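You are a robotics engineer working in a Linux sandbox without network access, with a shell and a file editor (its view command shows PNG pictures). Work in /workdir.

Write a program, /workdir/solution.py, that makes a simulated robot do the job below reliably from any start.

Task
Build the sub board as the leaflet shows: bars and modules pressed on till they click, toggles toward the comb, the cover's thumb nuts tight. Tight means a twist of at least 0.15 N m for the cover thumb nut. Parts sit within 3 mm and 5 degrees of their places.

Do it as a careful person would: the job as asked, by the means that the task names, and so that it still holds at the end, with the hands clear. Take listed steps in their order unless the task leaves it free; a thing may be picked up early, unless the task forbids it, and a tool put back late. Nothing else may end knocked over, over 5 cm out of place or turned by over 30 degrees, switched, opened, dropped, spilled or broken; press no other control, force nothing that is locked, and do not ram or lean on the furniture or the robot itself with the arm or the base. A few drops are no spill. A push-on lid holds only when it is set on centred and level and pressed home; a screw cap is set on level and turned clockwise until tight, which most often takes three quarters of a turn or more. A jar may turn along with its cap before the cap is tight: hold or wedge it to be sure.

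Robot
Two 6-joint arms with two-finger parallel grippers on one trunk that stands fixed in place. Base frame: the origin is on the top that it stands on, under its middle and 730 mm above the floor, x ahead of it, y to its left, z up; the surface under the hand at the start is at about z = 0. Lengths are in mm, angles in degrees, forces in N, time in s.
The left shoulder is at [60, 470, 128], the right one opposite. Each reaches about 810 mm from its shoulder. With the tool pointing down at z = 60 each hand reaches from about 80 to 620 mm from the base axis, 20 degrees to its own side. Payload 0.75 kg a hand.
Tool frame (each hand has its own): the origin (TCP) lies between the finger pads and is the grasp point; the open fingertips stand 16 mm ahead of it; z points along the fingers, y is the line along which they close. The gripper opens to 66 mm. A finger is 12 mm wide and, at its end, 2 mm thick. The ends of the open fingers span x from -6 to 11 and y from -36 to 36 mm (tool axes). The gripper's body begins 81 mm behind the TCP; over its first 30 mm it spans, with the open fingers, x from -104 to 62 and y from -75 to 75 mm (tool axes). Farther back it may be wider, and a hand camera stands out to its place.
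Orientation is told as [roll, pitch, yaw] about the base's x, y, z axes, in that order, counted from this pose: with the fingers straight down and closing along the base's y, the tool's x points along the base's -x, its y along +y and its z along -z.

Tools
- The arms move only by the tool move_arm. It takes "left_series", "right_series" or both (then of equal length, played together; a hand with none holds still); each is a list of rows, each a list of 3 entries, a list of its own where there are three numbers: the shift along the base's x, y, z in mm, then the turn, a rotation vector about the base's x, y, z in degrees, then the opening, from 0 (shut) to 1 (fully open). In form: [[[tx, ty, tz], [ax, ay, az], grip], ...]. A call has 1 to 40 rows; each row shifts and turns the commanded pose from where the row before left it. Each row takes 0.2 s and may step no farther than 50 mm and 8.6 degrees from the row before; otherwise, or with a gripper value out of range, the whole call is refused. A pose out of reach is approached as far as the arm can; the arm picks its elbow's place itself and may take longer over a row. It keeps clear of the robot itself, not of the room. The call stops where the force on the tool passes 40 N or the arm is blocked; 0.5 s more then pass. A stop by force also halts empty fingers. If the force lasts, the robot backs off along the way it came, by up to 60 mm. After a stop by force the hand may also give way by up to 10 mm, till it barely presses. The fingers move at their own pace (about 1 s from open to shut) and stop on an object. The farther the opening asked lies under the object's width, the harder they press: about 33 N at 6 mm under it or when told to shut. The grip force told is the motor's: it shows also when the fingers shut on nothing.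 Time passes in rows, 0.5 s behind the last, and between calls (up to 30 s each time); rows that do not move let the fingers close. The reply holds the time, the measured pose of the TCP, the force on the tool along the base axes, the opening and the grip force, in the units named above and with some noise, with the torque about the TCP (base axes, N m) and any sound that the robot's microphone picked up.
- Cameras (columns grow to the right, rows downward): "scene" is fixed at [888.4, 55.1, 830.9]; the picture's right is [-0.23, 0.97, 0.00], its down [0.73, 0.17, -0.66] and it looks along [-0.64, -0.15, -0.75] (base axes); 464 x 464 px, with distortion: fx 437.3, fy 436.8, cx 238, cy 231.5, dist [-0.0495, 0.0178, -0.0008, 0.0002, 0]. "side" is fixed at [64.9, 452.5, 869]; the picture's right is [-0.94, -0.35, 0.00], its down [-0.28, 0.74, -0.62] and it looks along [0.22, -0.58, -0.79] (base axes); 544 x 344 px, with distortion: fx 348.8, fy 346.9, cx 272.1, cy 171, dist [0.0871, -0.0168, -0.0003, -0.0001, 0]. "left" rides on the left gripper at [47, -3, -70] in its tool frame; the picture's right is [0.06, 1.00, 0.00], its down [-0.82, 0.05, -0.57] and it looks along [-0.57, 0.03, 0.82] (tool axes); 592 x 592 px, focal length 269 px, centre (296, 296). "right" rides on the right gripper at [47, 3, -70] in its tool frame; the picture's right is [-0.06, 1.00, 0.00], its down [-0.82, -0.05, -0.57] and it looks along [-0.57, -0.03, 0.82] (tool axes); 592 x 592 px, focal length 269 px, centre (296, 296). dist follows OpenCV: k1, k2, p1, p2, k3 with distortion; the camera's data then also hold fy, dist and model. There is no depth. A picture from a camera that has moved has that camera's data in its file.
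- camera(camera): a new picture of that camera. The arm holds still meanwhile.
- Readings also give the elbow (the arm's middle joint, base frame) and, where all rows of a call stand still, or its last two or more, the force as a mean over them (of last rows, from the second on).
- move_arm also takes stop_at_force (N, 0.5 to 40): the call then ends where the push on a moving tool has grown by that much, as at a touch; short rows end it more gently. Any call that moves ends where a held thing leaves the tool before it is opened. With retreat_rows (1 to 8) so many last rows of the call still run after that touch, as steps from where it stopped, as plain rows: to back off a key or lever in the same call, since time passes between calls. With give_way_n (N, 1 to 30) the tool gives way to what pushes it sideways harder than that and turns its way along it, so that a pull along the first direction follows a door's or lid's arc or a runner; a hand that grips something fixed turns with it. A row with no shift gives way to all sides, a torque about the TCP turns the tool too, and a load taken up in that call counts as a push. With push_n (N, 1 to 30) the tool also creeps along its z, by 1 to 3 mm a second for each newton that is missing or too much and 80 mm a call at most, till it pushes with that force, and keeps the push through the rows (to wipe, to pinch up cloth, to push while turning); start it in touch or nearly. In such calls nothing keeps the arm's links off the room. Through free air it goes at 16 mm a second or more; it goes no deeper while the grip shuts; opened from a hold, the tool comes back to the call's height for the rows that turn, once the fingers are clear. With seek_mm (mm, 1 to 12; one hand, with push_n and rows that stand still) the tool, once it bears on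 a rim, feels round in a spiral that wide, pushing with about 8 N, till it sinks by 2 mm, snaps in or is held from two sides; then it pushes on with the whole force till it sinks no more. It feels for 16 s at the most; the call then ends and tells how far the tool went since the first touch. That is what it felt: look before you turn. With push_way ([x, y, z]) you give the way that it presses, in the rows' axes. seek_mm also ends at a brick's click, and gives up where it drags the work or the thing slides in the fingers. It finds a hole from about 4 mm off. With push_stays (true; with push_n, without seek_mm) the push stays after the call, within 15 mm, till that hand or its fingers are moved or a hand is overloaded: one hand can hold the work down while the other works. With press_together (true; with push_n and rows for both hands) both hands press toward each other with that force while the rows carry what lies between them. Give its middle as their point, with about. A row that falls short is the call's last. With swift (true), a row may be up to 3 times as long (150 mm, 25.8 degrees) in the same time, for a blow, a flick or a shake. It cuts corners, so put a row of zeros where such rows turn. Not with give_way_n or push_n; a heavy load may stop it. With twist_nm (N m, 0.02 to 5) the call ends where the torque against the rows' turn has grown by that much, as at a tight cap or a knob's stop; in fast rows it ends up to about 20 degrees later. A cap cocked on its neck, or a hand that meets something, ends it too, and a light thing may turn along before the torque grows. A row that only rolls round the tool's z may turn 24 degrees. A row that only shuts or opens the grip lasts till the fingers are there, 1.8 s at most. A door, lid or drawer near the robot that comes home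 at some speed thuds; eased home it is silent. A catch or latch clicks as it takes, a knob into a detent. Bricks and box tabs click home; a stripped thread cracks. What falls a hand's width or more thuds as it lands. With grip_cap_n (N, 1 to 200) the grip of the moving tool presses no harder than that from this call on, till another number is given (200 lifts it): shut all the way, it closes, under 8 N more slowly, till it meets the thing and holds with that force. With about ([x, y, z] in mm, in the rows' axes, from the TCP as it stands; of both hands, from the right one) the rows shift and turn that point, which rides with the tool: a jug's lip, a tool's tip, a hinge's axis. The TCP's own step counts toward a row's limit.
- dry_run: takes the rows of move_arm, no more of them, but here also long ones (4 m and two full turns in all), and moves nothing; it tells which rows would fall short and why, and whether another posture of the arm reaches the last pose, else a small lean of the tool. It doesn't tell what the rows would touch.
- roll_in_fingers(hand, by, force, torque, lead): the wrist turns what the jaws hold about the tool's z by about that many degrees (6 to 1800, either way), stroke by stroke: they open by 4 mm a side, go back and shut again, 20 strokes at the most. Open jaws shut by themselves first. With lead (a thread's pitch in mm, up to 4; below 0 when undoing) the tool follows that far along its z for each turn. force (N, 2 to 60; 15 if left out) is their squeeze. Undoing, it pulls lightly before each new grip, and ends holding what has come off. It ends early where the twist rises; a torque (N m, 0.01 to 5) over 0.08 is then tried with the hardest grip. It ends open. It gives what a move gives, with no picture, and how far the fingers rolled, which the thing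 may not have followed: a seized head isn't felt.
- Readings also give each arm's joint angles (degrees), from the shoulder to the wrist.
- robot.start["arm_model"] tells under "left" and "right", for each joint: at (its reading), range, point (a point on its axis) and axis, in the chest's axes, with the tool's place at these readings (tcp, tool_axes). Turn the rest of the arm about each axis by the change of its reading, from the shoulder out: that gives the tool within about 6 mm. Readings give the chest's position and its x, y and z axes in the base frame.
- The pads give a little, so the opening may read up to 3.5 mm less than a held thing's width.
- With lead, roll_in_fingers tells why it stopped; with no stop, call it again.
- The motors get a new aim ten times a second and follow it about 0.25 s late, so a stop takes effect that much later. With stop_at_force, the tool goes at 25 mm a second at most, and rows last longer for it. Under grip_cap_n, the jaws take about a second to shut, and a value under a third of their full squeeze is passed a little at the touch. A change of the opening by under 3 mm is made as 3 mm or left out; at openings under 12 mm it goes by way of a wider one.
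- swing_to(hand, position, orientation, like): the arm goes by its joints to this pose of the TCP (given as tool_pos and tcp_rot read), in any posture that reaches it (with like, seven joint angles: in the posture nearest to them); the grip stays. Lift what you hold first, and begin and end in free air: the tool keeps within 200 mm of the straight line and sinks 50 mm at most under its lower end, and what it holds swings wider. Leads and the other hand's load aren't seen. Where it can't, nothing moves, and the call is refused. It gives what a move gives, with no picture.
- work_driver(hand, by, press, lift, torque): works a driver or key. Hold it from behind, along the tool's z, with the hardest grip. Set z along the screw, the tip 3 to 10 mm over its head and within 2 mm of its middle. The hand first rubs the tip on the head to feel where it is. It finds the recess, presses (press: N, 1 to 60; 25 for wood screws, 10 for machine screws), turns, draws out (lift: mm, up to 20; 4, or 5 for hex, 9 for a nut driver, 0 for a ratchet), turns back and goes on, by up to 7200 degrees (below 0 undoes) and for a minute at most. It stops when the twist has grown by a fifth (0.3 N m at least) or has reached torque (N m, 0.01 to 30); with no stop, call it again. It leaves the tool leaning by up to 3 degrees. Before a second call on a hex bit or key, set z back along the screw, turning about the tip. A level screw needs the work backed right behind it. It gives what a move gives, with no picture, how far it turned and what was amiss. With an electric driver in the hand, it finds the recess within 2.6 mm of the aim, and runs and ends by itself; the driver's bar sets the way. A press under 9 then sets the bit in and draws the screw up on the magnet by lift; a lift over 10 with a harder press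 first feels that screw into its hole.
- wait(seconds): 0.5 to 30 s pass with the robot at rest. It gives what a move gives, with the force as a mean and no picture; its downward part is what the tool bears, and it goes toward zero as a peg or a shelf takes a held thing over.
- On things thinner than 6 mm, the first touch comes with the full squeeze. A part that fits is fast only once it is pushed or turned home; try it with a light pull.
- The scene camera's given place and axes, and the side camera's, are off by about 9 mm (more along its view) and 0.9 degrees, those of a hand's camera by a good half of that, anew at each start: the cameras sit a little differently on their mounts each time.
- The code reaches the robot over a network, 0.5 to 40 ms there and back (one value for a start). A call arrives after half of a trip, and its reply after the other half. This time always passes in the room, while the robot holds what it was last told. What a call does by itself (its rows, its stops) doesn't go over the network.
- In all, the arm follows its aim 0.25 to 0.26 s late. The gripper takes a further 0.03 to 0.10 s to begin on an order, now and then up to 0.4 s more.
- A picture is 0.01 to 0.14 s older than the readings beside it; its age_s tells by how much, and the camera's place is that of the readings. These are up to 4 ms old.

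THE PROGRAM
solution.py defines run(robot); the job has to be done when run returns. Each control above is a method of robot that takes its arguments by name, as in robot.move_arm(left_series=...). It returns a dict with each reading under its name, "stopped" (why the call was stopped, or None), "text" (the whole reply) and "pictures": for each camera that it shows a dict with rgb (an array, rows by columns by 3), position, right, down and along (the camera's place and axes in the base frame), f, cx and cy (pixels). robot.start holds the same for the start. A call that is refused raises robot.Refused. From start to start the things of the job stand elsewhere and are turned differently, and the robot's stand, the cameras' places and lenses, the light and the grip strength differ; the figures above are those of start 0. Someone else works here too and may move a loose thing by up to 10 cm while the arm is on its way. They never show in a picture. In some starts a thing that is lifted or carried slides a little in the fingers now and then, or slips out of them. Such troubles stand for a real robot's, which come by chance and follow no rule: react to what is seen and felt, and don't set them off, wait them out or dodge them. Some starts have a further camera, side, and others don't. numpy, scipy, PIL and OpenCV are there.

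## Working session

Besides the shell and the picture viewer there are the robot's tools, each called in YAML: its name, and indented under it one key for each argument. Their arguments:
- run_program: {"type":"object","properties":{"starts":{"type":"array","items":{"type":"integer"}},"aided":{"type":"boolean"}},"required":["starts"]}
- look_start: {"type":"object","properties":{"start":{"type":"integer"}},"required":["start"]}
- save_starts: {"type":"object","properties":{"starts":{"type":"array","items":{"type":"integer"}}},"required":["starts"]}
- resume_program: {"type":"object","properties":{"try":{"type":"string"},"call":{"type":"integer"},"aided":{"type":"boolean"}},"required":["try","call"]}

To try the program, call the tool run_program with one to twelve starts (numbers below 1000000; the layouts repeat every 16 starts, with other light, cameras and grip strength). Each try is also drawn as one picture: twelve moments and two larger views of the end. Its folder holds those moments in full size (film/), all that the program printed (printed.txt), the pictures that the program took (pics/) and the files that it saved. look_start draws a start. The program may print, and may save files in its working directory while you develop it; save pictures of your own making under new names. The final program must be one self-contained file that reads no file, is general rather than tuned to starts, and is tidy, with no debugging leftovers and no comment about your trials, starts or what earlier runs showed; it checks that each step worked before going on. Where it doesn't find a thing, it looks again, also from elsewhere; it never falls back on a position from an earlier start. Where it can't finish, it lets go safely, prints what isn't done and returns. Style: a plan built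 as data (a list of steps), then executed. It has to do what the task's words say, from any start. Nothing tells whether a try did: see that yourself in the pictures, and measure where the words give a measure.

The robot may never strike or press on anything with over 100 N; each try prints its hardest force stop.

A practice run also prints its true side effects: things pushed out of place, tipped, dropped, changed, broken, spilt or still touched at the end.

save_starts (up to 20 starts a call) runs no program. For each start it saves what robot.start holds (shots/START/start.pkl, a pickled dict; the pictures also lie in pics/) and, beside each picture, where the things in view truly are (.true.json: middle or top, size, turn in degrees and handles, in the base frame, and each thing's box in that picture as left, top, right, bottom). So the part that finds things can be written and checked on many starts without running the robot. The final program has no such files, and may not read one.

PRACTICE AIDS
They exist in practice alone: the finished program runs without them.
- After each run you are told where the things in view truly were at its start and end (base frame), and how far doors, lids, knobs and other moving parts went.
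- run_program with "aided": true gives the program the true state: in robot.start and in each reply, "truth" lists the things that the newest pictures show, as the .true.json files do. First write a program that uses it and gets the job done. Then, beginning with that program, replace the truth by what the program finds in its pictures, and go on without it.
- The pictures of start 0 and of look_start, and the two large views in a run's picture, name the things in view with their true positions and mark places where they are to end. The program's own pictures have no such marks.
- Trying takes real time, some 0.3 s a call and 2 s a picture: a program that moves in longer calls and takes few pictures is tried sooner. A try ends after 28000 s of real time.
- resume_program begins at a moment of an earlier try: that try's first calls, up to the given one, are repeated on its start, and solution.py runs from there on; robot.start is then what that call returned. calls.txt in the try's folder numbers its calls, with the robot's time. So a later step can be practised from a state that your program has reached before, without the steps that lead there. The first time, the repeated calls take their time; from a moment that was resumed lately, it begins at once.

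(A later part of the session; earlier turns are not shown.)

```bash
cd /workdir/dev; cat src/40_arm*
```

```text
# ----------------------------------------------------------------------------------------------
# An arm: its kinematics, what its camera has taught about them, and its moves
# ----------------------------------------------------------------------------------------------
UPPER_ARM, CRANK, FOREARM, WRIST_TO_TOOL = 305.94, 11.31, 300.0, 199.7
JOINT_LOW, JOINT_HIGH = np.array([-150, -95, 10, -150, 8, -172]), np.array([150, 68, 174, 150, 123, 172])
FINGERS_DOWN = np.diag([-1.0, 1.0, -1.0])
STILL = np.array([0.05, 0.2, 0.12, 0.08, 0.08, 0.08])
YIELD = np.array([0.2, 0.2, 0.2, 0.35, 0.35, 0.35])
SETTLED = np.array([1, 1, 0.6, 0.6, 0.6, 0.6])


def hinge(axis, degrees):
    cos, sin = np.cos(degrees * RAD), np.sin(degrees * RAD)
    i, j = (axis + 1) % 3, (axis + 2) % 3
    axes = np.zeros(np.shape(degrees) + (3, 3))
    axes[..., axis, axis], axes[..., i, i], axes[..., j, j], axes[..., j, i], axes[..., i, j] = 1, cos, cos, sin, -sin
    return axes


def linkage(shoulder, joints):
    """The tool's frame, the elbow, the wrist, and the axes of the six joints."""
    q = np.moveaxis(joints, -1, 0)
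    turret = hinge(2, q[0])
    elbow = shoulder + UPPER_ARM * (turret @ hinge(1, q[1] + CRANK))[..., 2]
    fore = turret @ hinge(1, q[1] + q[2]) @ hinge(2, q[3])
    wrist = elbow + FOREARM * fore[..., 2]
    hand = fore @ hinge(1, q[4]) @ hinge(2, q[5])
    axes = [turret[..., 2], turret[..., 1], turret[..., 1], fore[..., 2], fore[..., 1], hand[..., 2]]
    return pose(wrist + WRIST_TO_TOOL * hand[..., 2], hand), elbow, wrist, axes


def solve_joints(shoulder, frames):
    """The joints, elbow up, that put the tool at these frames or as near as the arm stretches."""
    axes = frames[..., :3, :3]
    wrist = frames[..., :3, 3] - WRIST_TO_TOOL * axes[..., 2] - shoulder
    out = np.hypot(wrist[..., 0], wrist[..., 1])
    cos = (out ** 2 + wrist[..., 2] ** 2 - UPPER_ARM ** 2 - FOREARM ** 2) / (2 * UPPER_ARM * FOREARM)
    bend = np.arccos(np.clip(cos, -1, 1))
    lean = np.arctan2(out, wrist[..., 2]) - np.arctan2(FOREARM * np.sin(bend), UPPER_ARM + FOREARM * np.cos(bend))
    turret = np.arctan2(wrist[..., 1], wrist[..., 0])
    rest = np.swapaxes(hinge(2, turret / RAD) @ hinge(1, (lean + bend) / RAD), -1, -2) @ axes
    return np.stack([turret, lean - CRANK * RAD, bend + CRANK * RAD, np.arctan2(rest[..., 1, 2], rest[..., 0, 2]),
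                     np.arccos(np.clip(rest[..., 2, 2], -1, 1)), np.arctan2(rest[..., 2, 1], -rest[..., 2, 0])],
                    axis=-1) / RAD


def joint_room(joints):
    """Degrees between the joints and their nearest limit; a stretched elbow counts as one."""
    room = np.minimum(joints - JOINT_LOW, JOINT_HIGH - joints).min(-1)
    return np.minimum(room, joints[..., 2] - 33)


def gravity_load(shoulder, joints):
    """The torque of the arm's own weight on each joint, in N m."""
    tool, elbow, wrist, axes = linkage(shoulder, joints)
    weights = [(1, 7.8, shoulder + 0.75 * (elbow - shoulder)), (2, 7.3, elbow + 0.62 * (wrist - elbow)),
               (5, 9.5, carry(tool, (-7, 0, -102)))]
    return np.array([sum(weight * np.cross(Z, place - pivot) @ axis for last, weight, place in weights if j <= last)
                     for j, (pivot, axis) in enumerate(zip([shoulder, shoulder, elbow] + [wrist] * 3, axes))]) / 1000


class Calibration:
    """A Kalman filter for where the tool truly is in the kit's frame, given the joint readings."""
    OFFSET, SAG, BASE, TOOL, LOCAL = (slice(6 * i, 6 * i + 6) for i in range(5))
    LOCAL_DOUBT = np.array([0.8, 0.8, 1.0, 0.25, 0.25, 0.2])
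    USUAL_LOAD = np.array([0, 6, 4, 0, 0, 0])

    def __init__(self, shoulder, base):
        self.shoulder, self.base = shoulder, base
        self.state = np.zeros(30)
        self.spread = np.diag(np.r_[1, 0.7, 0.7, 3.2, 2.5, 1.5, 0, 0.1, 0.3, 1, 1, 0, 7, 7, 5, 0.3, 0.3, 0.6,
                                    1, 1, 2, 0.3, 0.3, 0.5, self.LOCAL_DOUBT] ** 2)

    def base_frame(self, state=None):
        return nudged(self.base, (self.state if state is None else state)[self.BASE])

    def tool(self, joints, state=None):
        state = self.state if state is None else state
        load = gravity_load(self.shoulder, joints) - self.USUAL_LOAD
        read = linkage(self.shoulder, joints + state[self.OFFSET] + state[self.SAG] * load)[0]
        return nudged(self.base_frame(state) @ read @ nudged(pose(), state[self.TOOL]), state[self.LOCAL])

    def rough_joints(self, frames):
        read = inverse(self.base_frame()) @ frames @ inverse(nudged(pose(), self.state[self.TOOL]))
        return solve_joints(self.shoulder, read) - self.state[self.OFFSET]

    def rough_linkage(self, joints):
        tool, elbow, wrist, _ = linkage(self.shoulder, joints + self.state[self.OFFSET])
        base = self.base_frame()
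        return base @ tool @ nudged(pose(), self.state[self.TOOL]), carry(base, elbow), carry(base, wrist)

    def joints(self, frame):
        joints = wanted = self.rough_joints(frame)
        for _ in range(3):
            joints = joints + wrapped(wanted - self.rough_joints(self.tool(joints)))
        return joints

    def travelled(self, degrees):
        keep = np.ones(30)
        keep[self.LOCAL] = np.exp(-np.linalg.norm(degrees) / 60)
        self.state *= keep
        self.spread *= np.outer(keep, keep)
        self.spread[self.LOCAL, self.LOCAL] += np.diag((1 - keep[self.LOCAL] ** 2) * self.LOCAL_DOUBT ** 2)

    def loosen(self, shift):
        """Allows for a board that has slid on the table."""
        self.spread[self.BASE, self.BASE] += doubt((shift, shift, 0), (0, 0, shift / 8))

    def predict(self, joints, mount):
        """The camera's frame, how it follows the state, and its doubt."""
        camera = self.tool(joints) @ mount
        rates = np.array([offset(self.tool(joints, self.state + 0.01 * e) @ mount, camera) for e in np.eye(30)]).T
        rates *= 100
        return camera, rates, rates @ self.spread @ rates.T + doubt(0.25, 0.08)

    def correct(self, rates, before, step, after):
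        gain = self.spread @ rates.T @ np.linalg.inv(before)
        self.state += gain @ step
        self.spread += gain @ (after - before) @ gain.T


class Lag:
    """Learns by how much each joint trails its command: a bias, sag under load, and friction."""

    def __init__(self):
        self.state = np.array([[0, 0, 0.06], [0.2, -0.17, 0.7], [0, -0.1, 0.4], [0, -0.3, 0.17], [0, -0.3, 0.23],
                               [0, 0, 0.12]])
        self.spread = np.array([np.diag([0.5, 0.3 if j > 2 else 0.05, 0.1 + 0.3 * self.state[j, 2]]) ** 2
                                for j in range(6)])

    def expect(self, load, way):
        return (self.state * np.c_[np.ones(6), load, way]).sum(1)

    def learn(self, load, way, lag, moved, noise):
        terms = np.c_[np.ones(6), load, way]
        for j in np.flatnonzero(moved):
            gain = self.spread[j] @ terms[j] / (terms[j] @ self.spread[j] @ terms[j] + noise ** 2)
            self.state[j] += gain * (lag[j] - self.state[j] @ terms[j])
            self.spread[j] -= np.outer(gain, terms[j] @ self.spread[j])

    def forget(self, degrees):
        self.spread[:, 0, 0] += degrees ** 2


def eased(frames, step):
    """The frames of rows that follow a path with a gentle start and end, at most step mm apart."""
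    shifts = np.linalg.norm(np.diff(frames[:, :3, 3], axis=0), axis=1)
    turns = np.linalg.norm(rotvec(frames[1:, :3, :3] @ np.swapaxes(frames[:-1, :3, :3], 1, 2)), axis=1)
    way = np.r_[0, np.cumsum(np.maximum(shifts / step, turns / min(7.5, step / 3)) + 1e-9)]
    count = 1
    while True:
        pace = np.minimum(0.4 * np.minimum(np.arange(1, count + 1), np.arange(count, 0, -1)), 1)
        if pace.sum() >= way[-1]:
            break
        count += 1
    places = np.interp(np.cumsum(pace) / pace.sum() * way[-1], way, np.arange(len(way)))
    index = np.minimum(places.astype(int), len(frames) - 2)
    return [nudged(frames[i], (p - i) * offset(frames[i + 1], frames[i])) for i, p in zip(index, places)]


class Arm:
    def __init__(self, robot, side, base):
        self.robot, self.side = robot, side
        self.shoulder = np.array([60, 470 if side == 'left' else -470, 127.9])
        self.calibration, self.lag = Calibration(self.shoulder, base), Lag()
        self.mount = nominal_mount(side)
        self.grip, self.way, self.parked = 1.0, np.zeros(6), False
        self.held, self.in_hand, self.clicked = None, None, False
        self.read(robot.start)
        self.assume_command()

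    def read(self, reply):
        side = self.side
        axes = Rotation.from_euler('xyz', reply[side + '_tcp_rot'], degrees=True).as_matrix() @ FINGERS_DOWN
        self.reply, self.reading = reply, pose(reply[side + '_tool_pos'], axes)
        self.joints = solve_joints(self.shoulder, self.reading)
        self.opening, self.force = reply[side + '_opening'], np.array(reply[side + '_ft_force'])

    def assume_command(self):
        """Guesses the command after the robot has changed it by itself."""
        lag = self.lag.expect(gravity_load(self.shoulder, self.joints), self.way)
        self.command, self.guessing = linkage(self.shoulder, self.joints + lag)[0], True

    def restate_command(self):
        """Tells the robot the command outright, so that it is known again. For use in free air."""
        self.assume_command()
        angles = Rotation.from_matrix(self.command[:3, :3] @ FINGERS_DOWN).as_euler('xyz', degrees=True)
        try:
            self.call('swing_to', hand=self.side, position=self.command[:3, 3].tolist(), orientation=angles.tolist(),
                      like=list(self.reply[self.side + '_joint angles']))
            self.guessing = bool(self.reply['stopped'])
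        except self.robot.Refused:
            self.lag.forget(0.5)

    def tool(self):
        return self.calibration.tool(self.joints)

    def call(self, control, **arguments):
        before = self.joints
        self.read(getattr(self.robot, control)(**arguments))
        self.calibration.travelled(self.joints - before)
        self.parked = False
        self.clicked |= 'snap' in self.reply['text'] or 'click' in self.reply['text']
        return self.reply

    def play(self, frames, **options):
        """Commands these frames, one a row. Tells whether the arm got through them."""
        for first in range(0, len(frames), 40):
            rows = []
            for frame in frames[first:first + 40]:
                step = offset(frame, self.command)
                rows.append([step[:3].tolist(), step[3:].tolist(), self.grip])
                self.command = frame
            reply = self.call('move_arm', **{self.side + '_series': rows}, **options)
            if reply['stopped'] or 'out of reach' in reply['text']:
                self.assume_command()
                return False
        return True

    def follow(self, legs, step=40, touch=False, **options):
        """Moves along legs, each an array of joint angles, and allows for the joints' lag."""
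        frames, before, command = [], self.joints, self.command
        for leg in legs:
            last = leg[-1] - leg[-min(len(leg), 5)]
            moving = (np.abs(last) > 0.3) | (np.abs(leg[-1] - leg[0]) > STILL)
            self.way = np.where(moving, np.sign(last), self.way)
            lead = self.lag.expect(gravity_load(self.shoulder, leg[-1]), self.way)
            old_lead = wrapped(solve_joints(self.shoulder, command) - leg[0])
            share = np.minimum(np.linspace(0, 3, len(leg)), 1)[:, None]
            path = linkage(self.shoulder, leg + old_lead + share * (lead - old_lead))[0]
            frames += eased(path, step)
            command = path[-1]
        through = self.play(frames, **options)
        if through and not touch:
            self.lag.forget(min(0.2, 0.02 + np.abs(self.joints - before).max() / 100))
            self.learn(moving, 0.15 if step < 20 else 0.4)
        return through

    def commanded(self):
        return self.joints + wrapped(solve_joints(self.shoulder, self.command) - self.joints)

    def learn(self, moved, noise):
        self.lag.learn(gravity_load(self.shoulder, self.joints), self.way, self.commanded() - self.joints, moved, noise)

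    def straight(self, start, goal):
        """The joint angles of a straight way from the joint angles start to the tool frame goal."""
        end = self.calibration.joints(goal)
        path = solve_joints(self.shoulder, line(*linkage(self.shoulder, np.array([start, end]))[0], 16))
        return np.unwrap(np.vstack([start, path[1:]]), period=360, axis=0)

    def move(self, goal, step=12, **options):
        return self.follow([self.straight(self.joints, goal)], step, **options)

    def miss(self, goal, point=(0, 0, TIP)):
        """The step that would bring this point of the tool to where it lies at goal."""
        return offset(goal @ pose(point), self.tool() @ pose(point))

    def settle(self, goal, tolerance, tries, point=(0, 0, TIP)):
        for _ in range(tries):
            if np.abs(self.miss(goal, point) * SETTLED).max() < tolerance:
                return True
            self.move(goal, 10)
        return False

    def rates(self, point):
        """How this point of the tool shifts and turns with a degree of each joint."""
        here = self.tool() @ pose(point)
        return np.array([offset(self.calibration.tool(self.joints + 0.1 * e) @ pose(point), here) for e in np.eye(6)]).T * 10

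    def bear(self, goal, point, newtons, steer=0.8):
        """Bears down by so much more, and steers the point of the tool sideways toward where it lies at goal."""
        rates, miss = self.rates(point), self.miss(goal, point)
        miss[2] = 0
        change = steer * np.linalg.solve(rates, miss) - YIELD * rates[2] / RAD / 1000 * newtons
        path = linkage(self.shoulder, self.commanded() + np.array([0.5, 1])[:, None] * change)[0]
        return self.play(path)

    def set_opening(self, width, **options):
        self.grip = float(np.clip(width / FULL_OPENING, 0, 1))
        parked = self.parked
        self.play([self.command], **options)
        self.parked = parked

    def picture(self):
        """A new view, placed by the kinematics alone."""
        return self.view_of(self.robot.camera(camera=self.side)['pictures'][self.side])

    def view_of(self, picture):
        fingers = np.split(carry(inverse(self.mount), both_fingers(FINGER_HULL, self.opening)), 2)
        return View(picture, self.tool() @ self.mount, [ConvexHull(finger).equations for finger in fingers])

    def locate(self, view, marks, scene):
        """Corrects the view's place, and the calibration, by the marks. Gives the fit."""
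        camera, rates, spread = self.calibration.predict(self.joints, self.mount)
        rough = np.trace(spread[:3, :3]) > 25
        view.frame = camera
        fit = fit_camera(view, marks, scene, spread, 8000 if rough else 600, 5 if rough else 2)
        if fit.score > (0.5 if rough else 0.4) and fit.support > (150 if rough else 25):
            self.calibration.correct(rates, spread, offset(view.frame, camera), fit.spread)
            view.located = True
        else:
            view.frame = camera
        return fit

    def find_mount(self, views):
        """Finds how the camera sits on the gripper, from the fingers in views of known opening."""
        def measure(frame, wide):
            groups = []
            for view, opening in views:
                view.frame = frame
                groups.append(finger_edges(view, opening))
            return measure_edges(groups, wide, -1)

        start = nominal_mount(self.side)
        self.mount, fit = fit_frame(start, doubt((3, 3, 7), 0.45, start[:3, :3]), measure, 8000, 5)
        return fit.score


def nominal_mount(side):
    sign = 1 if side == 'right' else -1
    along = unit((-0.572, -0.035 * sign, 0.82))
    down = unit(np.cross(along, (-0.06 * sign, 1, 0)))
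    return pose((47.4, 3 * sign, -70), np.c_[np.cross(down, along), down, along])


def finger_edges(view, opening):
    points, ahead, weight = [], [], []
    for first, second, start, end, count, worth in FINGER_LINES:
        a, b = FINGER_CORNERS[first], FINGER_CORNERS[second]
        points.append(a + np.linspace(start, end, count)[:, None] * (b - a))
        ahead.append(points[-1] + unit(b - a))
        weight += [worth] * count
    points, ahead = both_fingers(np.vstack(points), opening), both_fingers(np.vstack(ahead), opening)
    seen = view.inside(view.project(points)[0], 4)
    edges = Edges(points[seen], (ahead - points)[seen], np.zeros(seen.sum(), int), np.zeros((seen.sum(), 3)),
                  np.tile(weight, 2)[seen])
    return view, edges.points, edges.tangents, edges, view.eye
```

```bash
cd /workdir/dev; cat src/50_plan* src/60_bench*
```

```text
# ----------------------------------------------------------------------------------------------
# Room to move: a map of heights, ways through the air, and routes of grasps
# ----------------------------------------------------------------------------------------------
@functools.lru_cache(maxsize=96)
def outline_heights(shape, frame_bytes):
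    """The corner and the heights, mm by mm, of a shape seen from above."""
    body = Body('', shape, np.frombuffer(frame_bytes).reshape(4, 4))
    corners = body.corners()
    low, high = np.floor(corners.min(0)[:2]).astype(int), np.ceil(corners.max(0)[:2]).astype(int)
    xs, ys = np.arange(low[0], high[0] + 1.0), np.arange(low[1], high[1] + 1.0)
    eye = np.r_[(low + high) / 2 + 0.01, 1e5]
    heights = np.empty((len(xs), len(ys)), np.float32)
    for first in range(0, len(xs), 50):
        x, y = np.meshgrid(xs[first:first + 50], ys, indexing='ij')
        rays = (np.c_[x.ravel(), y.ravel(), np.zeros(x.size)] - eye) / eye[2]
        heights[first:first + 50] = np.maximum(eye[2] - cast([body], eye, rays).depth, -500).reshape(x.shape)
    return low, heights


class Relief:
    """The heights of the table and of the bodies on it."""

    def __init__(self, bodies, low=(-120, -800), high=(840, 720)):
        self.low = np.array(low, int)
        self.heights = np.zeros(np.array(high, int) - self.low, np.float32)
        for body in bodies:
            corner, patch = outline_heights(body.shape, body.frame.tobytes())
            first = np.maximum(corner - self.low, 0)
            last = np.minimum(corner - self.low + patch.shape, self.heights.shape)
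            if np.all(last > first):
                here = self.heights[first[0]:last[0], first[1]:last[1]]
                skip = first - (corner - self.low)
                np.maximum(here, patch[skip[0]:skip[0] + len(here), skip[1]:skip[1] + here.shape[1]], out=here)
        self.maps = {}

    def grown(self, radius):
        """The cell size and the map in which each height spreads by radius, or shrinks."""
        if radius not in self.maps:
            cell = 1 if radius < 8 else 4
            heights = cv2.dilate(self.heights, np.ones((cell, cell), np.uint8), anchor=(0, 0))[::cell, ::cell]
            span = np.arange(-(abs(radius) // cell), abs(radius) // cell + 1)
            disc = (np.hypot(*np.meshgrid(span, span)) <= abs(radius) / cell + 0.3).astype(np.uint8)
            self.maps[radius] = cell, (cv2.dilate if radius > 0 else cv2.erode)(np.ascontiguousarray(heights), disc)
        return self.maps[radius]

    def under(self, points, radius=0):
        cell, heights = self.grown(radius)
        index = np.clip(((points[..., :2] - self.low + 0.5) / cell).astype(int), 0, np.array(heights.shape) - 1)
        return heights[index[..., 0], index[..., 1]]

    def gap(self, points, radius):
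        """For each set of points, its least height over whatever stands within radius."""
        return (points[..., 2] - self.under(points, radius)).min(-1)

    def hand_gap(self, tools, openings, radii=(2, 5, 12)):
        """The height that the gripper has to spare at each of these tool frames."""
        gap = self.gap(carry_all(tools, HAND_SKIN), radii[2]) - 6
        for points, radius, margin in ((FINGER_END, radii[0], 0.3), (FINGER_SHANK, radii[1], 2)):
            for side in (1, -1):
                aside = tools[:, None, :3, 1] * (side * np.reshape(openings, (-1, 1, 1)) / 2)
                gap = np.minimum(gap, self.gap(carry_all(tools, points * (1, side, 1)) + aside, radius) - margin)
        return gap

    def arm_gap(self, elbows, wrists):
        share = np.linspace(0, 0.8, 7)[:, None]
        return self.gap(wrists[:, None] + share * (elbows - wrists)[:, None], 44) - 40


def raised(arm, joints, height):
    """The joint angles of a way straight up, as far as the arm reaches, till the tool is at height."""
    tool = arm.calibration.rough_linkage(joints)[0]
    read = linkage(arm.shoulder, joints)[0]
    path = solve_joints(arm.shoulder, line(read, shifted(read, max(height - tool[2, 3], 0) * Z), 16))
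    good = np.cumprod(joint_room(path) > min(joint_room(joints) - 1, -2)).astype(bool)
    return np.vstack([joints, path[good][1:]])


def air_way(arm, end, relief, load):
    """Legs from where the arm is to the joint angles end: up, across and down. load rides with the tool."""
    best = None
    for height in range(40, 361, 20):
        up, down = raised(arm, arm.joints, height), raised(arm, end, height)[::-1]
        across = np.linspace(up[-1], down[0], 12 + int(np.abs(down[0] - up[-1]).max() / 2))
        tools, elbows, wrists = arm.calibration.rough_linkage(across)
        gap = min(relief.hand_gap(tools, arm.opening, (12, 12, 24)).min(), relief.arm_gap(elbows, wrists).min())
        if load is not None:
            gap = min(gap, relief.gap(carry_all(tools, load), 12).min())
        legs = [leg for leg in (up, across, down) if np.abs(leg[-1] - leg[0]).max() > 0.02]
        if best is None or gap > best[0] + 1:
            best = gap, legs
        if gap > 22:
            break
    return best


Grasps = namedtuple('Grasps', 'frames widths costs groups pinches')
Leg = namedtuple('Leg', 'arm grasp pinch target final')
APPROACH_GAP = 5.0
LEG_COST = 10.0


def list_grasps(kind):
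    """Every tool frame, in the part's frame, that takes one of its pinches. Twins share a group."""
    rows = []
    for number, pinch in enumerate(kind.pinches):
        first = -Z if abs(pinch.axis[2]) < 0.5 else X
        for group, (degrees, side) in enumerate(itertools.product(range(0, 360, 15), (1, -1))):
            along, across = turn(degrees * pinch.axis) @ first, side * pinch.axis
            pad = (0 if kind.twins is ANY_WAY and degrees == 0 else PAD_X, 0, TIP - PAD_DEPTH)
            frame = pose(pinch.point, np.c_[np.cross(across, along), across, along]) @ inverse(pose(pad))
            rows += [(twin @ frame, pinch.width, pinch.cost, 48 * number + group, number) for twin in kind.twins]
    return Grasps(*[np.array(column) for column in zip(*rows)])


def resting(kind, down, place=(0, 0, 0), yaw=0.0):
    """The frame of a part that rests with this direction down, its middle over place."""
    axes = turn(yaw * Z) @ swing(down, -Z)
    middle = axes @ kind.shape.middle
    return pose(np.array(place, float) - (middle[0], middle[1], (kind.shape.points @ axes[2]).min()), axes)


def open_grasps(kind, grasps, frame):
    """The grasps whose fingers can come straight down beside the part as it lies."""
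    tools = frame @ grasps.frames
    rows = np.flatnonzero((angle(tools[:, :3, 2], -Z) < 66) & (np.abs(tools[:, 2, 1]) < 0.36))
    if len(rows):
        lifted = shifted(frame, 300 * Z - frame[:3, 3])
        own = Relief([Body('', kind.shape, lifted)], (-200, -200), (200, 200))
        wide = grasps.widths[rows] + 2 * APPROACH_GAP
        rows = rows[own.hand_gap(lifted @ grasps.frames[rows], wide, (1, 3, 12)) > 0]
    return rows


def grasp_costs(arm, relief, tools, widths, final=False):
    """How awkward each tool frame is for the arm: infinite where it cannot be."""
    joints = arm.calibration.rough_joints(tools)
    room = np.minimum(joint_room(joints), joint_room(arm.calibration.rough_joints(shifted(tools, 35 * Z))))
    cost = np.full(len(tools), np.inf)
    rows = np.flatnonzero(room > 2)
    if len(rows):
        tools, widths = tools[rows], widths[rows]
        wide = widths + (6 if final else 2 * APPROACH_GAP)
        free = np.minimum(relief.hand_gap(tools, wide, (0, 2, 12) if final else (2, 5, 12)),
                          relief.arm_gap(*arm.calibration.rough_linkage(joints[rows])[1:])) > 0
        rows, tools, wide = rows[free], tools[free], wide[free]
    if len(rows):
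        tilt = angle(tools[:, :3, 2], -Z)
        cost[rows] = ((tilt / (4 if final else 25)) ** 2 + 3 * (tools[:, 2, 1] / 0.2) ** 2
                      + 4 * np.exp(-room[rows] / 8) + np.abs(joints[rows, 5]) / 150 + np.abs(joints[rows, 3]) / 90
                      + 3 * (relief.hand_gap(tools, wide, (4, 12, 24)) < 0))
    return cost


def free_spots(relief, radius, count=16):
    """Level, open places on the table or the board, well apart, the roomiest first."""
    x, y = np.meshgrid(np.arange(120, 500, 10.0), np.arange(-490, 320, 10.0))
    spots = np.c_[x.ravel(), y.ravel(), np.zeros(x.size)]
    spots[:, 2] = relief.under(spots)
    reach = int(radius) + 6
    inside = np.minimum(spots[:, :2] - (BOARD_X[0], BOARD_Y[0]), (BOARD_X[1], BOARD_Y[1]) - spots[:, :2]).min(1)
    level = np.where(inside > 0, (inside > reach) & (np.abs(spots[:, 2] - BOARD_TOP) < 0.5),
                     (spots[:, 2] < 0.5) & (np.abs(spots[:, 1]) < 250))
    spots = spots[level & (relief.under(spots, reach) < spots[:, 2] + 0.5)]
    crowding = sum(np.minimum(relief.under(spots, reach + more) - spots[:, 2], 60) for more in (12, 32, 60, 92))
    chosen = []
    for spot in spots[np.argsort(crowding, kind='stable')]:
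        if len(chosen) < count and all(np.linalg.norm(spot - other) > 75 for other in chosen):
            chosen.append(spot)
    return chosen


def plan_route(part, goal, arms, relief, barred=()):
    """The first leg, and the cost, of the cheapest chain of grasps and set-downs that brings the part to goal.

    With no goal, the part is only to go to some free place. Barred grasps have failed before."""
    kind, grasps = part.kind, list_grasps(part.kind)
    groups = grasps.groups.max() + 1

    def costs(frames, rows, final=False):
        """For each frame, arm and group of grasps: the least cost, and the grasp that has it."""
        table, choice = np.full((len(frames), len(arms), groups), np.inf), np.zeros((len(frames), len(arms), groups), int)
        tools = (frames[:, None] @ grasps.frames[rows]).reshape(-1, 4, 4)
        for a, arm in enumerate(arms):
            cost = grasp_costs(arm, relief, tools, np.tile(grasps.widths[rows], len(frames)), final)
            cost = cost.reshape(len(frames), -1) + grasps.costs[rows] / 2
            for column, row in enumerate(rows):
                better = cost[:, column] < table[:, a, grasps.groups[row]]
                table[better, a, grasps.groups[row]] = cost[better, column]
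                choice[better, a, grasps.groups[row]] = row
        return table.reshape(len(frames), -1), choice.reshape(len(frames), -1)

    start, start_choice = costs(part.frame[None], open_grasps(kind, grasps, part.frame))
    for side, tool in barred:
        alike = np.abs(part.frame @ grasps.frames[start_choice[0]] - tool)[:, :3, :3].max((1, 2)) < 0.2
        start[0, alike & np.repeat([arm.side == side for arm in arms], groups)] += 6
    if not np.isfinite(start.min()):
        return None, np.inf
    rows = open_grasps(kind, grasps, part.frame if goal is None else goal)
    frames, extra = [part.frame if goal is None else goal], [0.0]
    table, choice = costs(frames[0][None], rows[(grasps.pinches[rows] == 0) & (goal is not None)], True)
    if (start + table).min() > LEG_COST:
        spots = free_spots(relief, np.hypot(*(kind.shape.bounds[1] - kind.shape.middle)[:2]))
        spots = [spot for spot in spots if goal is not None or np.linalg.norm(spot - part.middle()) > 200]
        for down, cost in kind.rests:
            if cost is not None and spots:
                yaws = (0,) if kind.twins is ANY_WAY and down[2] else range(0, 360, 30)
                places = np.array([resting(kind, down, spot, yaw) for spot in spots for yaw in yaws])
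                more = costs(places, open_grasps(kind, grasps, places[0]))
                kept = 0 if goal is not None else 10 * (angle(part.frame[:3, :3] @ down, -Z) > 30)
                frames, extra = frames + list(places), extra + [cost + kept] * len(places)
                table, choice = np.vstack([table, more[0]]), np.vstack([choice, more[1]])
    to_go = np.r_[0, np.full(len(frames) - 1, np.inf)] if goal is not None else np.array(extra)
    for _ in range(4):
        holding = (table + to_go[:, None]).min(0) + LEG_COST
        to_go[1:] = np.minimum(to_go, (table + holding).min(1) + extra)[1:]
    totals = start + table + to_go[:, None] + LEG_COST
    place, column = np.unravel_index(totals.argmin(), totals.shape)
    if not np.isfinite(totals[place, column]):
        return None, np.inf
    taken, left = start_choice[0, column], choice[place, column]
    target = frames[place] @ grasps.frames[left] @ inverse(grasps.frames[taken])
    pinch = kind.pinches[grasps.pinches[taken]]
    return Leg(arms[column // groups], grasps.frames[taken], pinch, target, place == 0), totals[place, column]
# ----------------------------------------------------------------------------------------------
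# The bench: both arms, and what is known of the things between them
# ----------------------------------------------------------------------------------------------
class Trouble(Exception):
    pass


def upright(x, y, z, yaw=0.0, pitch=0.0):
    return pose((x, y, z), turn(yaw * Z) @ turn(pitch * Y) @ FINGERS_DOWN)


PARKING = {'left': upright(260, 400, 260), 'right': upright(300, -480, 260)}
SURVEY = {'left': [(250, 70, -30), (300, 210, 0), (470, 170, 0)],
          'right': [(260, -120, 0), (440, -80, 0), (400, -360, 0), (200, -480, 0), (160, -260, 0)]}
SWEEP = [(240, -290), (220, -490), (150, -330), (150, -130), (440, -200), (440, -20), (400, -440), (450, 180),
         (300, 200), (140, 120), (290, -90), (320, 370)]
SIGHT = unit((-0.2, 0, 1))
TALLEST = 95


class Bench:
    def __init__(self, robot, parts):
        self.robot, self.parts = robot, parts
        self.leaflet = LEAFLET.moved(LEAFLET.frame)
        base = self.place_overview(robot.start['pictures']['scene'])
        self.arms = {side: Arm(robot, side, base) for side in ('left', 'right')}
        self.table, self.stand = Body('table', TABLE, base), Body('stand', STAND, base)
        for arm in self.arms.values():
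            arm.restate_command()

    def nested(self):
        return [part.moved(part.nest) for part in self.parts if part.nest is not None]

    def place_overview(self, picture):
        """Finds the kit in the fixed camera's picture. Gives the robot's base in the kit's frame."""
        given = pose(picture['position'], np.c_[picture['right'], picture['down'], picture['along']])
        view, marks = View(picture, given), [CASE, BOARD] + self.nested()
        spread, fits = doubt((9, 9, 16), 0.9, given[:3, :3]), []
        for shift in (0, -45, 45, -90, 90):
            view.frame = shifted(given, shift * Y)
            fits.append((fit_camera(view, marks, marks, spread + doubt((8, 16, 0), 0), 3000, 4).score, view.frame))
        self.overview = max(fits, key=lambda fit: fit[0])[1]
        centre = pose((CASE_X, CASE_Y, BOARD_TOP))
        lever = np.eye(6)
        lever[:3, 3:] = RAD * np.cross(np.eye(3), centre[:3, 3] - given[:3, 3]).T
        slide = doubt((10, 60, 0), (0, 0, 0.5))
        step = slide @ np.linalg.solve(slide + lever @ spread @ lever.T,
                                       offset(self.overview @ inverse(given) @ centre, centre))
        return nudged(centre, step) @ inverse(centre)

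    def bodies(self, *without):
        parts = [part for part in self.parts if part.frame is not None and part not in without]
        return [CASE, BOARD, self.leaflet, self.stand] + parts

    def relief(self, *without):
        return Relief(self.bodies(*without, *(arm.held for arm in self.arms.values())))

    def use(self, arm):
        """Clears the other arm out of the way."""
        for other in self.arms.values():
            if other is not arm:
                self.park(other)

    def travel(self, arm, goal):
        """Takes the arm through the air to the tool frame goal."""
        load = None if arm.held is None else carry(arm.in_hand, arm.held.shape.points[::3])
        far = np.linalg.norm((goal - arm.tool())[:2, 3]) > 90
        relief = self.relief()
        if far:
            np.maximum(relief.heights, TALLEST, out=relief.heights)
        gap, legs = air_way(arm, arm.calibration.joints(goal), relief, load)
        dbg('travel', arm.side, gap, goal[:3, 3]) if gap < 22 else None
        through = not legs or arm.follow(legs)
        if through and arm.guessing:
            arm.restate_command()
        return through

    def park(self, arm):
        if not arm.parked:
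            self.travel(arm, PARKING[arm.side])
            arm.parked = True

    def viewpoint(self, arm, point, distance, yaw=None, earlier=()):
        """A tool frame from which the camera looks down on the point, unlike the earlier views."""
        outward = unit((point - carry(arm.calibration.base_frame(), arm.shoulder)) * (1, 1, 0))
        axes = np.array([turn(lean * np.cross(outward, Z)) @ turn(degrees * Z) @ FINGERS_DOWN
                         for lean in range(-10, 41, 5) for degrees in (range(0, 360, 30) if yaw is None else [yaw])])
        sights = axes @ SIGHT
        tools = pose(point - distance * sights - axes @ arm.mount[:3, 3], axes)
        joints = arm.calibration.rough_joints(tools)
        room = joint_room(joints)
        cost = (angle(sights, -Z) / 20) ** 2 + 6 * np.exp(-room / 8) + np.abs(joints - arm.joints).max(1) / 100
        for camera in earlier:
            cost += 4 * np.exp(-angle(sights, point - camera[:3, 3]) / 18) + np.exp(-angle(axes[..., 1], camera[:3, 0]) / 40)
        cost[(room < 4) | (self.relief().hand_gap(tools, FULL_OPENING, (12, 12, 24)) < 12)] = np.inf
        return tools[cost.argmin()] if np.isfinite(cost.min()) else None

    def look(self, arm):
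        """A view from where the arm is, placed by the kit and by what is seated in it."""
        view = arm.picture()
        if arm.held is not None:
            arm.held.frame = arm.tool() @ arm.in_hand
        marks = [CASE, BOARD] + [part for part in self.parts if part.seated]
        arm.locate(view, marks, self.bodies() + [self.table])
        return view

    def look_at(self, arm, point, distance, yaw=None, earlier=()):
        """A list that holds a view of the point, or none where the arm cannot get one."""
        tool = self.viewpoint(arm, np.array(point, float), distance, yaw, earlier)
        if tool is None:
            return []
        self.use(arm)
        self.travel(arm, tool)
        return [self.look(arm)]

    def survey(self):
        """Calibrates both arms and finds the parts."""
        views, nested = [], self.nested()
        for side, arm in self.arms.items():
            other = self.arms['left' if side == 'right' else 'right']
            if abs(other.tool()[1, 3]) < 300:
                self.park(other)
            for number, (x, y, yaw) in enumerate(SURVEY[side]):
                tool = self.viewpoint(arm, np.array([x, y, BOARD_TOP], float), 270, yaw)
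                if tool is None:
                    continue
                self.travel(arm, tool)
                if number == 0:
                    arm.find_mount([(View(self.robot.start['pictures'][side], None), FULL_OPENING),
                                    (arm.picture(), arm.opening)])
                views.append(arm.picture())
                arm.locate(views[-1], [CASE, BOARD] + nested, [CASE, BOARD] + nested)
        base = self.arms['right'].calibration.base_frame()
        self.table, self.stand = self.table.moved(base), self.stand.moved(base)
        search_all(self.parts, [view for view in views if view.located], self.bodies() + [self.table])

    def examine(self, part, views):
        """Fits the part anew to the views, or looks about in the last one. Tells whether it is there."""
        scene, relief = self.bodies(part) + [self.table], self.relief(part)
        evidence = [Evidence(view, scene) for view in views]
        finds = [confirm(part, frame, evidence, scene, relief, doubt(2.5, 5))
                 for frame in look_alikes(part, relief)]
        find = max(finds, key=lambda find: find.worth)
        right, area = evidence[-1].likeness(skin_of(part.shape), find.frame[None])
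        dbg('examine', part.name, [(round(f.fill, 2), round(f.fit.score, 2)) for f in finds], right / (area + 1e-9), offset(find.frame, part.frame))
        if find.worth < BELIEVED - 0.2 or right[0] < -0.2 * area[0]:
            del views[:-1]
            find = search(part, evidence[-1:], scene, relief, part.middle(), 130)
            dbg('local search', find and (find.fill, find.fit.score, carry(find.frame, part.shape.middle)))
        part.last_seen = part.middle()
        part.frame = find and find.frame
        return find is not None

    def seek(self, part):
        """Looks for a part whose place is unknown: where it was last, then all over, nearer each time."""
        places = [] if part.last_seen is None else [(*part.last_seen[:2], distance) for distance in (190, 280)]
        places += [(x, y, distance) for distance in (200, 290) for x, y in SWEEP]
        for x, y, distance in places:
            arm = self.arms['left' if y > 20 else 'right']
            if arm.grip < 1:
                arm.set_opening(FULL_OPENING)
            views = self.look_at(arm, (x, y, BOARD_TOP), distance)
            views += self.look_at(arm, (x, y, BOARD_TOP), distance, earlier=[view.frame for view in views])
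            search_all([other for other in self.parts if other.frame is None], views, self.bodies() + [self.table])
            dbg('seek', part.name, x, y, part.frame is not None)
            if part.frame is not None:
                return
        raise Trouble('it is nowhere to be seen')

    def check_hand(self, arm, view, spread):
        """Fits the held part to the view, and so learns how it sits in the fingers."""
        part, tool = arm.held, view.frame @ inverse(arm.mount)
        frame, fit = fit_body([view], part.moved(tool @ arm.in_hand), self.bodies(part) + [self.table],
                              doubt(*spread, tool[:3, :3]), 1500)
        dbg('in hand', part.name, fit.score, fit.support, offset(inverse(tool) @ frame, arm.in_hand), np.sqrt(np.diag(fit.spread)))
        if fit.score > 0.35:
            arm.in_hand = inverse(tool) @ frame
        part.frame = arm.tool() @ arm.in_hand
        return fit.score > 0.35
```

```bash
cd /workdir/dev; cat src/65_hands* src/70_job*; cat debug.py hooks.py lg.sh mkres.py
```

```text
# ----------------------------------------------------------------------------------------------
# Taking a part up and setting it down
# ----------------------------------------------------------------------------------------------
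FIRST_GRIP = ((1.5, 0.4, 1.5), (1.0, 4.0, 1.0))
SAME_GRIP = ((1.2, 0.2, 1.2), (0.5, 2.5, 0.5))
LOOSE_GRIP = ((5, 0.5, 5), (1.0, 12.0, 1.0))


def hover_over(relief, tool):
    """The lowest frame above tool at which the open hand is well clear."""
    frames = shifted(tool, np.arange(30, 150, 5.0)[:, None] * Z)
    return frames[np.argmax(relief.hand_gap(frames, FULL_OPENING, (12, 12, 24)) > 8)]


def widest_opening(relief, tool, width):
    """How far the fingers may be open about a part of this width at the tool frame."""
    openings = np.minimum(width + 2 * np.array([11, 8, 6, APPROACH_GAP - 1, 2.5]), FULL_OPENING)
    free = relief.hand_gap(np.array([tool] * len(openings)), openings) > 0
    return openings[np.argmax(free) if free.any() else -2]


def centred(in_hand, pinch):
    """How a part sits once the fingers have squared it up between them."""
    point, axis = carry(in_hand, pinch.point), in_hand[:3, :3] @ pinch.axis
    axes = swing(axis, np.sign(axis[1]) * Y) @ in_hand[:3, :3]
    return pose(point * (1, 0, 1) - axes @ pinch.point, axes)


def approach(bench, part, leg):
    """Looks closely at the part and brings the open hand over it. Tells whether it lies as the leg expects."""
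    arm, planned = leg.arm, part.frame
    bench.use(arm)
    if arm.grip < 1:
        arm.set_opening(FULL_OPENING)
    hover = hover_over(bench.relief(), part.frame @ leg.grasp)
    views = bench.look_at(arm, part.middle(), 130 + part.shape.radius, earlier=[hover @ arm.mount])
    bench.travel(arm, hover)
    views.append(bench.look(arm))
    return bench.examine(part, views) and difference(part.kind, part.frame[None], planned)[0] < 8


def pick(bench, part, leg):
    """Grips the part and lifts it. Tells whether it is in the hand."""
    arm, grasp = leg.arm, part.frame @ leg.grasp
    hover = hover_over(bench.relief(), grasp)
    arm.set_opening(widest_opening(bench.relief(part), grasp, leg.pinch.width))
    arm.move(shifted(grasp, 18 * Z), 15)
    arm.move(grasp, 8, touch=True)
    dbg('descent', arm.miss(grasp), arm.force)
    if arm.miss(grasp)[2] > -4:
        arm.learn(np.ones(6, bool), 0.15)
        arm.settle(grasp, 1.3, 3)
        before = arm.tool()
        arm.set_opening(0)
        dbg('grip', arm.opening, leg.pinch.width, arm.miss(grasp), offset(arm.tool(), before))
        if abs(arm.opening + 1 - leg.pinch.width) < 4:
            arm.held, arm.in_hand = part, centred(inverse(arm.tool()) @ part.frame, leg.pinch)
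        else:
            arm.set_opening(widest_opening(bench.relief(part), grasp, max(arm.opening, leg.pinch.width)))
    arm.move(hover, 12)
    return arm.held is not None and still_held(bench, arm, FIRST_GRIP)


def let_go(bench, arm):
    """Opens the fingers about the held part and rises."""
    part, tool = arm.held, arm.tool()
    arm.move(tool, 6, touch=True)
    arm.set_opening(widest_opening(bench.relief(part), tool, arm.opening + 1))
    arm.held, part.frame = None, tool @ arm.in_hand
    arm.move(hover_over(bench.relief(), tool), 12)


def still_held(bench, arm, spread=SAME_GRIP):
    """Looks at the held part anew. Where it has left the fingers, its place becomes unknown."""
    part = arm.held
    if arm.opening > 3:
        view = bench.look(arm)
        if not bench.check_hand(arm, view, spread):
            bench.check_hand(arm, view, LOOSE_GRIP)
        return True
    part.last_seen, part.frame, arm.held = arm.tool()[:3, 3], None, None
    return False


def set_down(bench, arm, target):
    """Stands the held part at target."""
    bench.travel(arm, shifted(target @ inverse(arm.in_hand), 30 * Z))
    if not still_held(bench, arm):
        return
    part, tool = arm.held, target @ inverse(arm.in_hand)
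    arm.move(shifted(tool, 12 * Z), 10)
    for depth in (2.5, 5, 8):
        arm.move(shifted(tool, -depth * Z), 4, touch=True)
        dbg('set down', arm.miss(tool), arm.force)
        if arm.miss(tool)[2] > -0.7:
            break
    let_go(bench, arm)
    part.frame = target


# ----------------------------------------------------------------------------------------------
# Seating a part
# ----------------------------------------------------------------------------------------------
def line_up(arm, tool, point, height):
    """Brings the point of the tool straight over where it lies at the frame tool, by about this height."""
    goal = shifted(tool, height * Z)
    for attempt in range(7):
        miss = arm.miss(goal, point)
        if np.abs(miss[:2]).max() < 0.35 + 0.07 * attempt and np.abs(miss[3:]).max() < 0.7 and -4 < miss[2] < 2:
            break
        arm.move(shifted(goal, np.clip(-miss[2] - 1, -1, 2.5) * Z), 4)
    dbg('lined up', attempt, arm.miss(goal, point))


def press(arm, tool, point, newtons):
    """Bears down in small steps, straight over the frame tool, till a click or this force."""
    arm.clicked = False
    for _ in range(14):
        if arm.clicked or arm.force[2] > newtons or arm.miss(tool, point)[2] > 5:
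            break
        through = arm.bear(tool, point, 3.5)
        dbg('  bear', arm.miss(tool, point), arm.force, arm.commanded() - arm.joints, arm.clicked)
        if not through:
            break


def seat(bench, arm, goal, seating):
    """Lowers the held part into its seat, and presses it there. Tells whether it felt right."""
    def tool(height=0.0, shift=np.zeros(3)):
        return shifted(goal, height * Z + shift) @ inverse(arm.in_hand)

    part, aside = arm.held, seating.aside * Y
    bench.travel(arm, tool(seating.clear + 12, aside))
    if not still_held(bench, arm):
        return False
    if seating.aside:
        arm.settle(tool(seating.clear + 6, aside), 1.5, 2)
    arm.move(tool(seating.drop + 11, aside), 12)
    for shift in seating.shifts:
        if not still_held(bench, arm):
            return False
        point, shift = arm.in_hand[:3, 3], np.array([*shift, 0])
        line_up(arm, tool(0, shift), point, seating.drop + 3.5)
        arm.move(tool(seating.drop - 5, shift), 3, touch=True)
        dbg('sunk', arm.miss(tool(), point), arm.force)
        if seating.drop > 7 and arm.miss(tool(), point)[2] > 2 - seating.drop:
            arm.move(tool(-1, shift), 6, touch=True)
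            dbg('lowered', arm.miss(tool(), point), arm.force)
        press(arm, tool(0, shift), (0, 0, TIP), seating.force)
        still_held(bench, arm)
        dbg('by vision', offset(part.frame, goal))
        home = arm.clicked if seating.clicks else part.frame[2, 3] - goal[2, 3] < seating.slack
        if home:
            return True
        arm.move(tool(seating.drop + 9), 8)
    return False
# ----------------------------------------------------------------------------------------------
# The job, as the leaflet shows it
# ----------------------------------------------------------------------------------------------
MODULES = [('main switch', 2, 'red', ()), ('earth leakage breaker', 2, 'black', (-9,)),
           ('twenty five amp breaker', 1, 'yellow', (0,)), ('first twenty amp breaker', 1, 'blue', (0,)),
           ('second twenty amp breaker', 1, 'blue', (0,)), ('ten amp breaker', 1, 'orange', (0,)),
           ('six amp breaker', 1, 'green', (0,)), ('blank module', 1, None, ())]
module = functools.cache(module)


def make_parts():
    parts = [Part(name, module(*looks), (x, y, BOARD_TOP)) for (name, *looks), (x, y, _) in zip(MODULES, MODULE_NESTS)]
    parts += [Part('sub board cover', cover(), (408, -373, BOARD_TOP)), Part('earth bar', bar('green')),
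              Part('neutral bar', bar('blue')), Part('comb busbar', comb())]
    kind = entry()
    parts += [Part(f'cable entry {k}', kind) for k in range(3)]
    kind = nut()
    parts += [Part(f'cover thumb nut {k}', kind) for k in range(2)]
    return parts


Step = namedtuple('Step', 'name goal seating')
Seating = namedtuple('Seating', 'clear drop aside force clicks slack shifts')
ACROSS = [(0, 0), (0.6, 0), (-0.6, 0), (1.2, 0), (-1.2, 0)]
AROUND = [(0, 0), (0.7, 0.7), (-0.7, -0.7), (0.7, -0.7), (-0.7, 0.7), (0, 0)]


def make_plan():
    plan = [Step('cable entry', pose((376.6, CASE_Y + y, z)), Seating(30, WALL_TOP - z, 0, 10, False, 2.5, AROUND))
            for y, z in ((55, 24), (0, 26.8), (-55, 24))]
    plan += [Step(name, pose((CASE_X + 60, CASE_Y + y, FLOOR)), Seating(12, 4.6, 0, 32, True, 2, AROUND))
             for name, y in (('earth bar', 43), ('neutral bar', -43))]
    edge = CASE_Y + 5 * SLOT
    for name, poles, colour, _ in MODULES:
        plan.append(Step(name.replace('first ', '').replace('second ', ''), pose((CASE_X, edge - SLOT * poles / 2, MODULE_FOOT)),
                         Seating(80, 5.2 if colour else 19.1, -3, 32, True, 2, ACROSS)))
        edge -= SLOT * poles
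    plan.append(Step('comb busbar', pose((253.5, CASE_Y - SLOT, 60.7)), Seating(42, 9.8, 0, 12, False, 2.5, AROUND)))
    plan.append(Step('sub board cover', pose((CASE_X, CASE_Y, 47.5)), Seating(56, 11, 0, 8, False, 4, AROUND)))
    plan += [Step('cover thumb nut', pose((*stud, 90)), Seating(16, 7.5, 0, 5, False, 9, AROUND)) for stud in STUDS]
    return plan


def choose(bench, step, barred):
    """The part that the step calls for, and the first leg of its route; or another part that is in its way."""
    parts = [part for part in bench.parts if step.name in part.name and not part.seated]
    if all(part.frame is None for part in parts):
        bench.seek(parts[0])
    arms = list(bench.arms.values())
    routes = [(*plan_route(part, step.goal, arms, bench.relief(part), barred), part)
              for part in parts if part.frame is not None]
    leg, cost, part = min(routes, key=lambda route: route[1])
    if leg is None:
        others = [other for other in bench.parts if other.frame is not None and not other.seated and other is not part]
        for other in sorted(others, key=lambda other: np.linalg.norm(other.middle() - part.middle()))[:3]:
            if plan_route(part, step.goal, arms, bench.relief(part, other))[0] is not None:
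                leg, cost = plan_route(other, None, arms, bench.relief(other), barred)
                if leg is not None:
                    return other, leg
    return part, leg


def carry_out(bench, step):
    barred = []
    for _ in range(14):
        part, leg = choose(bench, step, barred)
        if leg is None:
            raise Trouble('there is no way to take hold of it')
        dbg('LEG', part.name, leg.arm.side, leg.pinch.point, leg.final, leg.target[:3, 3], angle((part.frame @ leg.grasp)[:3, 2], -Z))
        if not approach(bench, part, leg):
            continue
        tool = part.frame @ leg.grasp
        if not pick(bench, part, leg):
            barred.append((leg.arm.side, tool))
        elif not leg.final:
            set_down(bench, leg.arm, leg.target)
        elif seat(bench, leg.arm, leg.target, step.seating):
            if 'nut' in step.name:
                tighten(bench, leg.arm)
            else:
                let_go(bench, leg.arm)
            leg.arm.set_opening(FULL_OPENING)
            views = [bench.look(leg.arm)]
            frame, fit = fit_body(views, part.moved(leg.target), bench.bodies(part), doubt(1.5, 2))
            dbg('RESULT', part.name, fit.score, offset(frame, leg.target), truth_of(part.name))
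            part.frame, part.seated = frame, True
            return
        elif leg.arm.held is not None:
            raise Trouble('it does not go in')
    raise Trouble('it would not come to its place')


def tighten(bench, arm):
    for _ in range(3):
        reply = arm.call('roll_in_fingers', hand=arm.side, by=1800, force=15, torque=0.25, lead=1.0)
        dbg('roll', arm.tool()[:3, 3], said(reply))
        if reply['stopped']:
            break
    arm.assume_command()
    arm.grip = arm.opening / FULL_OPENING
    arm.held = None
    arm.move(shifted(arm.tool(), 40 * Z))


def run(robot):
    bench, plan = Bench(robot, make_parts()), make_plan()
    bench.survey()
    for step in plan:
        carry_out(bench, step)
        checkpoint(bench, step)
    for arm in bench.arms.values():
        bench.park(arm)

# ======================= DEV ONLY =======================
import pickle, traceback, time
np.set_printoptions(precision=2, suppress=True, linewidth=200)
class Recorder:
    def __init__(s, robot):
        s._r = robot; s.start = robot.start; s.Refused = robot.Refused; s.log = [('start', {}, s._pack(robot.start))]
    def _pack(s, r):
        r = dict(r); r['pictures'] = {k: dict(p, rgb=cv2.imencode('.jpg', np.asarray(p['rgb']), [1, 98, cv2.IMWRITE_JPEG_SAMPLING_FACTOR, cv2.IMWRITE_JPEG_SAMPLING_FACTOR_444])[1]) for k, p in r.get('pictures', {}).items()}
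        return r
    def __getattr__(s, name):
        def f(**kw):
            r = getattr(s._r, name)(**kw); s.log.append((name, kw, s._pack(r))); return r
        return f
REC = None
_LOG = []
def dbg(*a):
    _LOG.append(f'[{len(REC.log) - 1 if REC else 0}] ' + ' '.join(f'{x:.2f}' if isinstance(x, (float, np.floating)) else str(x) for x in a))
def run(robot):
    global REC
    REC = Recorder(robot); t = time.process_time()
    try: main(REC)
    except Exception: dbg(traceback.format_exc()); print(traceback.format_exc()[-600:])
    finally:
        dbg('cpu', time.process_time() - t); finish()
        pickle.dump(REC.log, open('replay.pkl', 'wb')); open('log.txt', 'w').write('\n'.join(_LOG) + '\n')
def said(r): return [l for l in r['text'].splitlines() if not l.startswith(('left','right','chest','time'))]
def truth_of(name): return [(t['centre'],t['yaw'],t['tilt']) for t in REC.log[-1][2].get('truth',[]) if t['name'] in name and 195<t['centre'][0]<385 and -260<t['centre'][1]<70]
VIEWS=[]
_look=Bench.look
def _look2(b,arm):
    v=_look(b,arm); VIEWS.append((arm.held and arm.held.name,len(REC.log)-1,arm.side,v.frame,v.blinds,{p.name:p.frame for p in b.parts},arm.mount,v.located))
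    if not v.located: dbg('NOT LOCATED')
    return v
Bench.look=_look2
_call=Arm.call
def _call2(a,control,**kw):
    r=_call(a,control,**kw); t=[l for l in said(r) if not l.startswith('stops so far')]
    if t and t!=['heard: snap'] and control!='roll_in_fingers': dbg('SAID',t)
    CMDS.append((len(REC.log)-1,a.side,a.command,a.joints,a.guessing))
    return r
Arm.call=_call2; CMDS=[]
STATES=[]
def checkpoint(b,step):
    STATES.append((len(REC.log)-1,step.name,pickle.dumps(({p.name:(p.frame,p.seated,p.last_seen) for p in b.parts},{s:(a.calibration.__dict__,a.lag.__dict__,{k:v for k,v in a.__dict__.items() if k not in('robot','calibration','lag','reply','held')}) for s,a in b.arms.items()},b.stand.frame))))
    dbg('CHECKPOINT',step.name)
def finish():
    pickle.dump(VIEWS,open('views.pkl','wb')); pickle.dump(STATES,open('states.pkl','wb')); pickle.dump(CMDS,open('cmds.pkl','wb'))
#!/bin/bash
# lg.sh rundir from to
sed 's/np.float[0-9]*//g; s/  */ /g' /workdir/runs/$1/log.txt | awk -F'[][]' -v a=${2:-0} -v b=${3:-99999} '$2>=a && $2<=b' | cut -c1-${W:-200}
# mkres.py rundir call  -> res.py (embedded state)
import sys,pickle,base64
S=pickle.load(open(f'/workdir/runs/{sys.argv[1]}/states.pkl','rb'))
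if len(sys.argv)<3: print([(s[0],s[1]) for s in S]); sys.exit()
k=[i for i,s in enumerate(S) if s[0]==int(sys.argv[2])][0]
open('res.py','w').write(f'''
import base64
DONE={k+1}
def restore(robot):
    P,A,base=pickle.loads(base64.b64decode({base64.b64encode(S[k][2])!r}))
    b=Bench.__new__(Bench); b.robot=robot; b.parts=make_parts(); b.leaflet=LEAFLET.moved(LEAFLET.frame); b.table,b.stand=Body('table',TABLE,base),Body('stand',STAND,base); b.arms={{}}
    for p in b.parts: p.frame,p.seated,p.last_seen=P[p.name]
    for s,(c,l,d) in A.items():
        a=Arm(robot,s,base); a.calibration.__dict__.update(c); a.lag.__dict__.update(l); a.__dict__.update(d); b.arms[s]=a
    return b
''')
```

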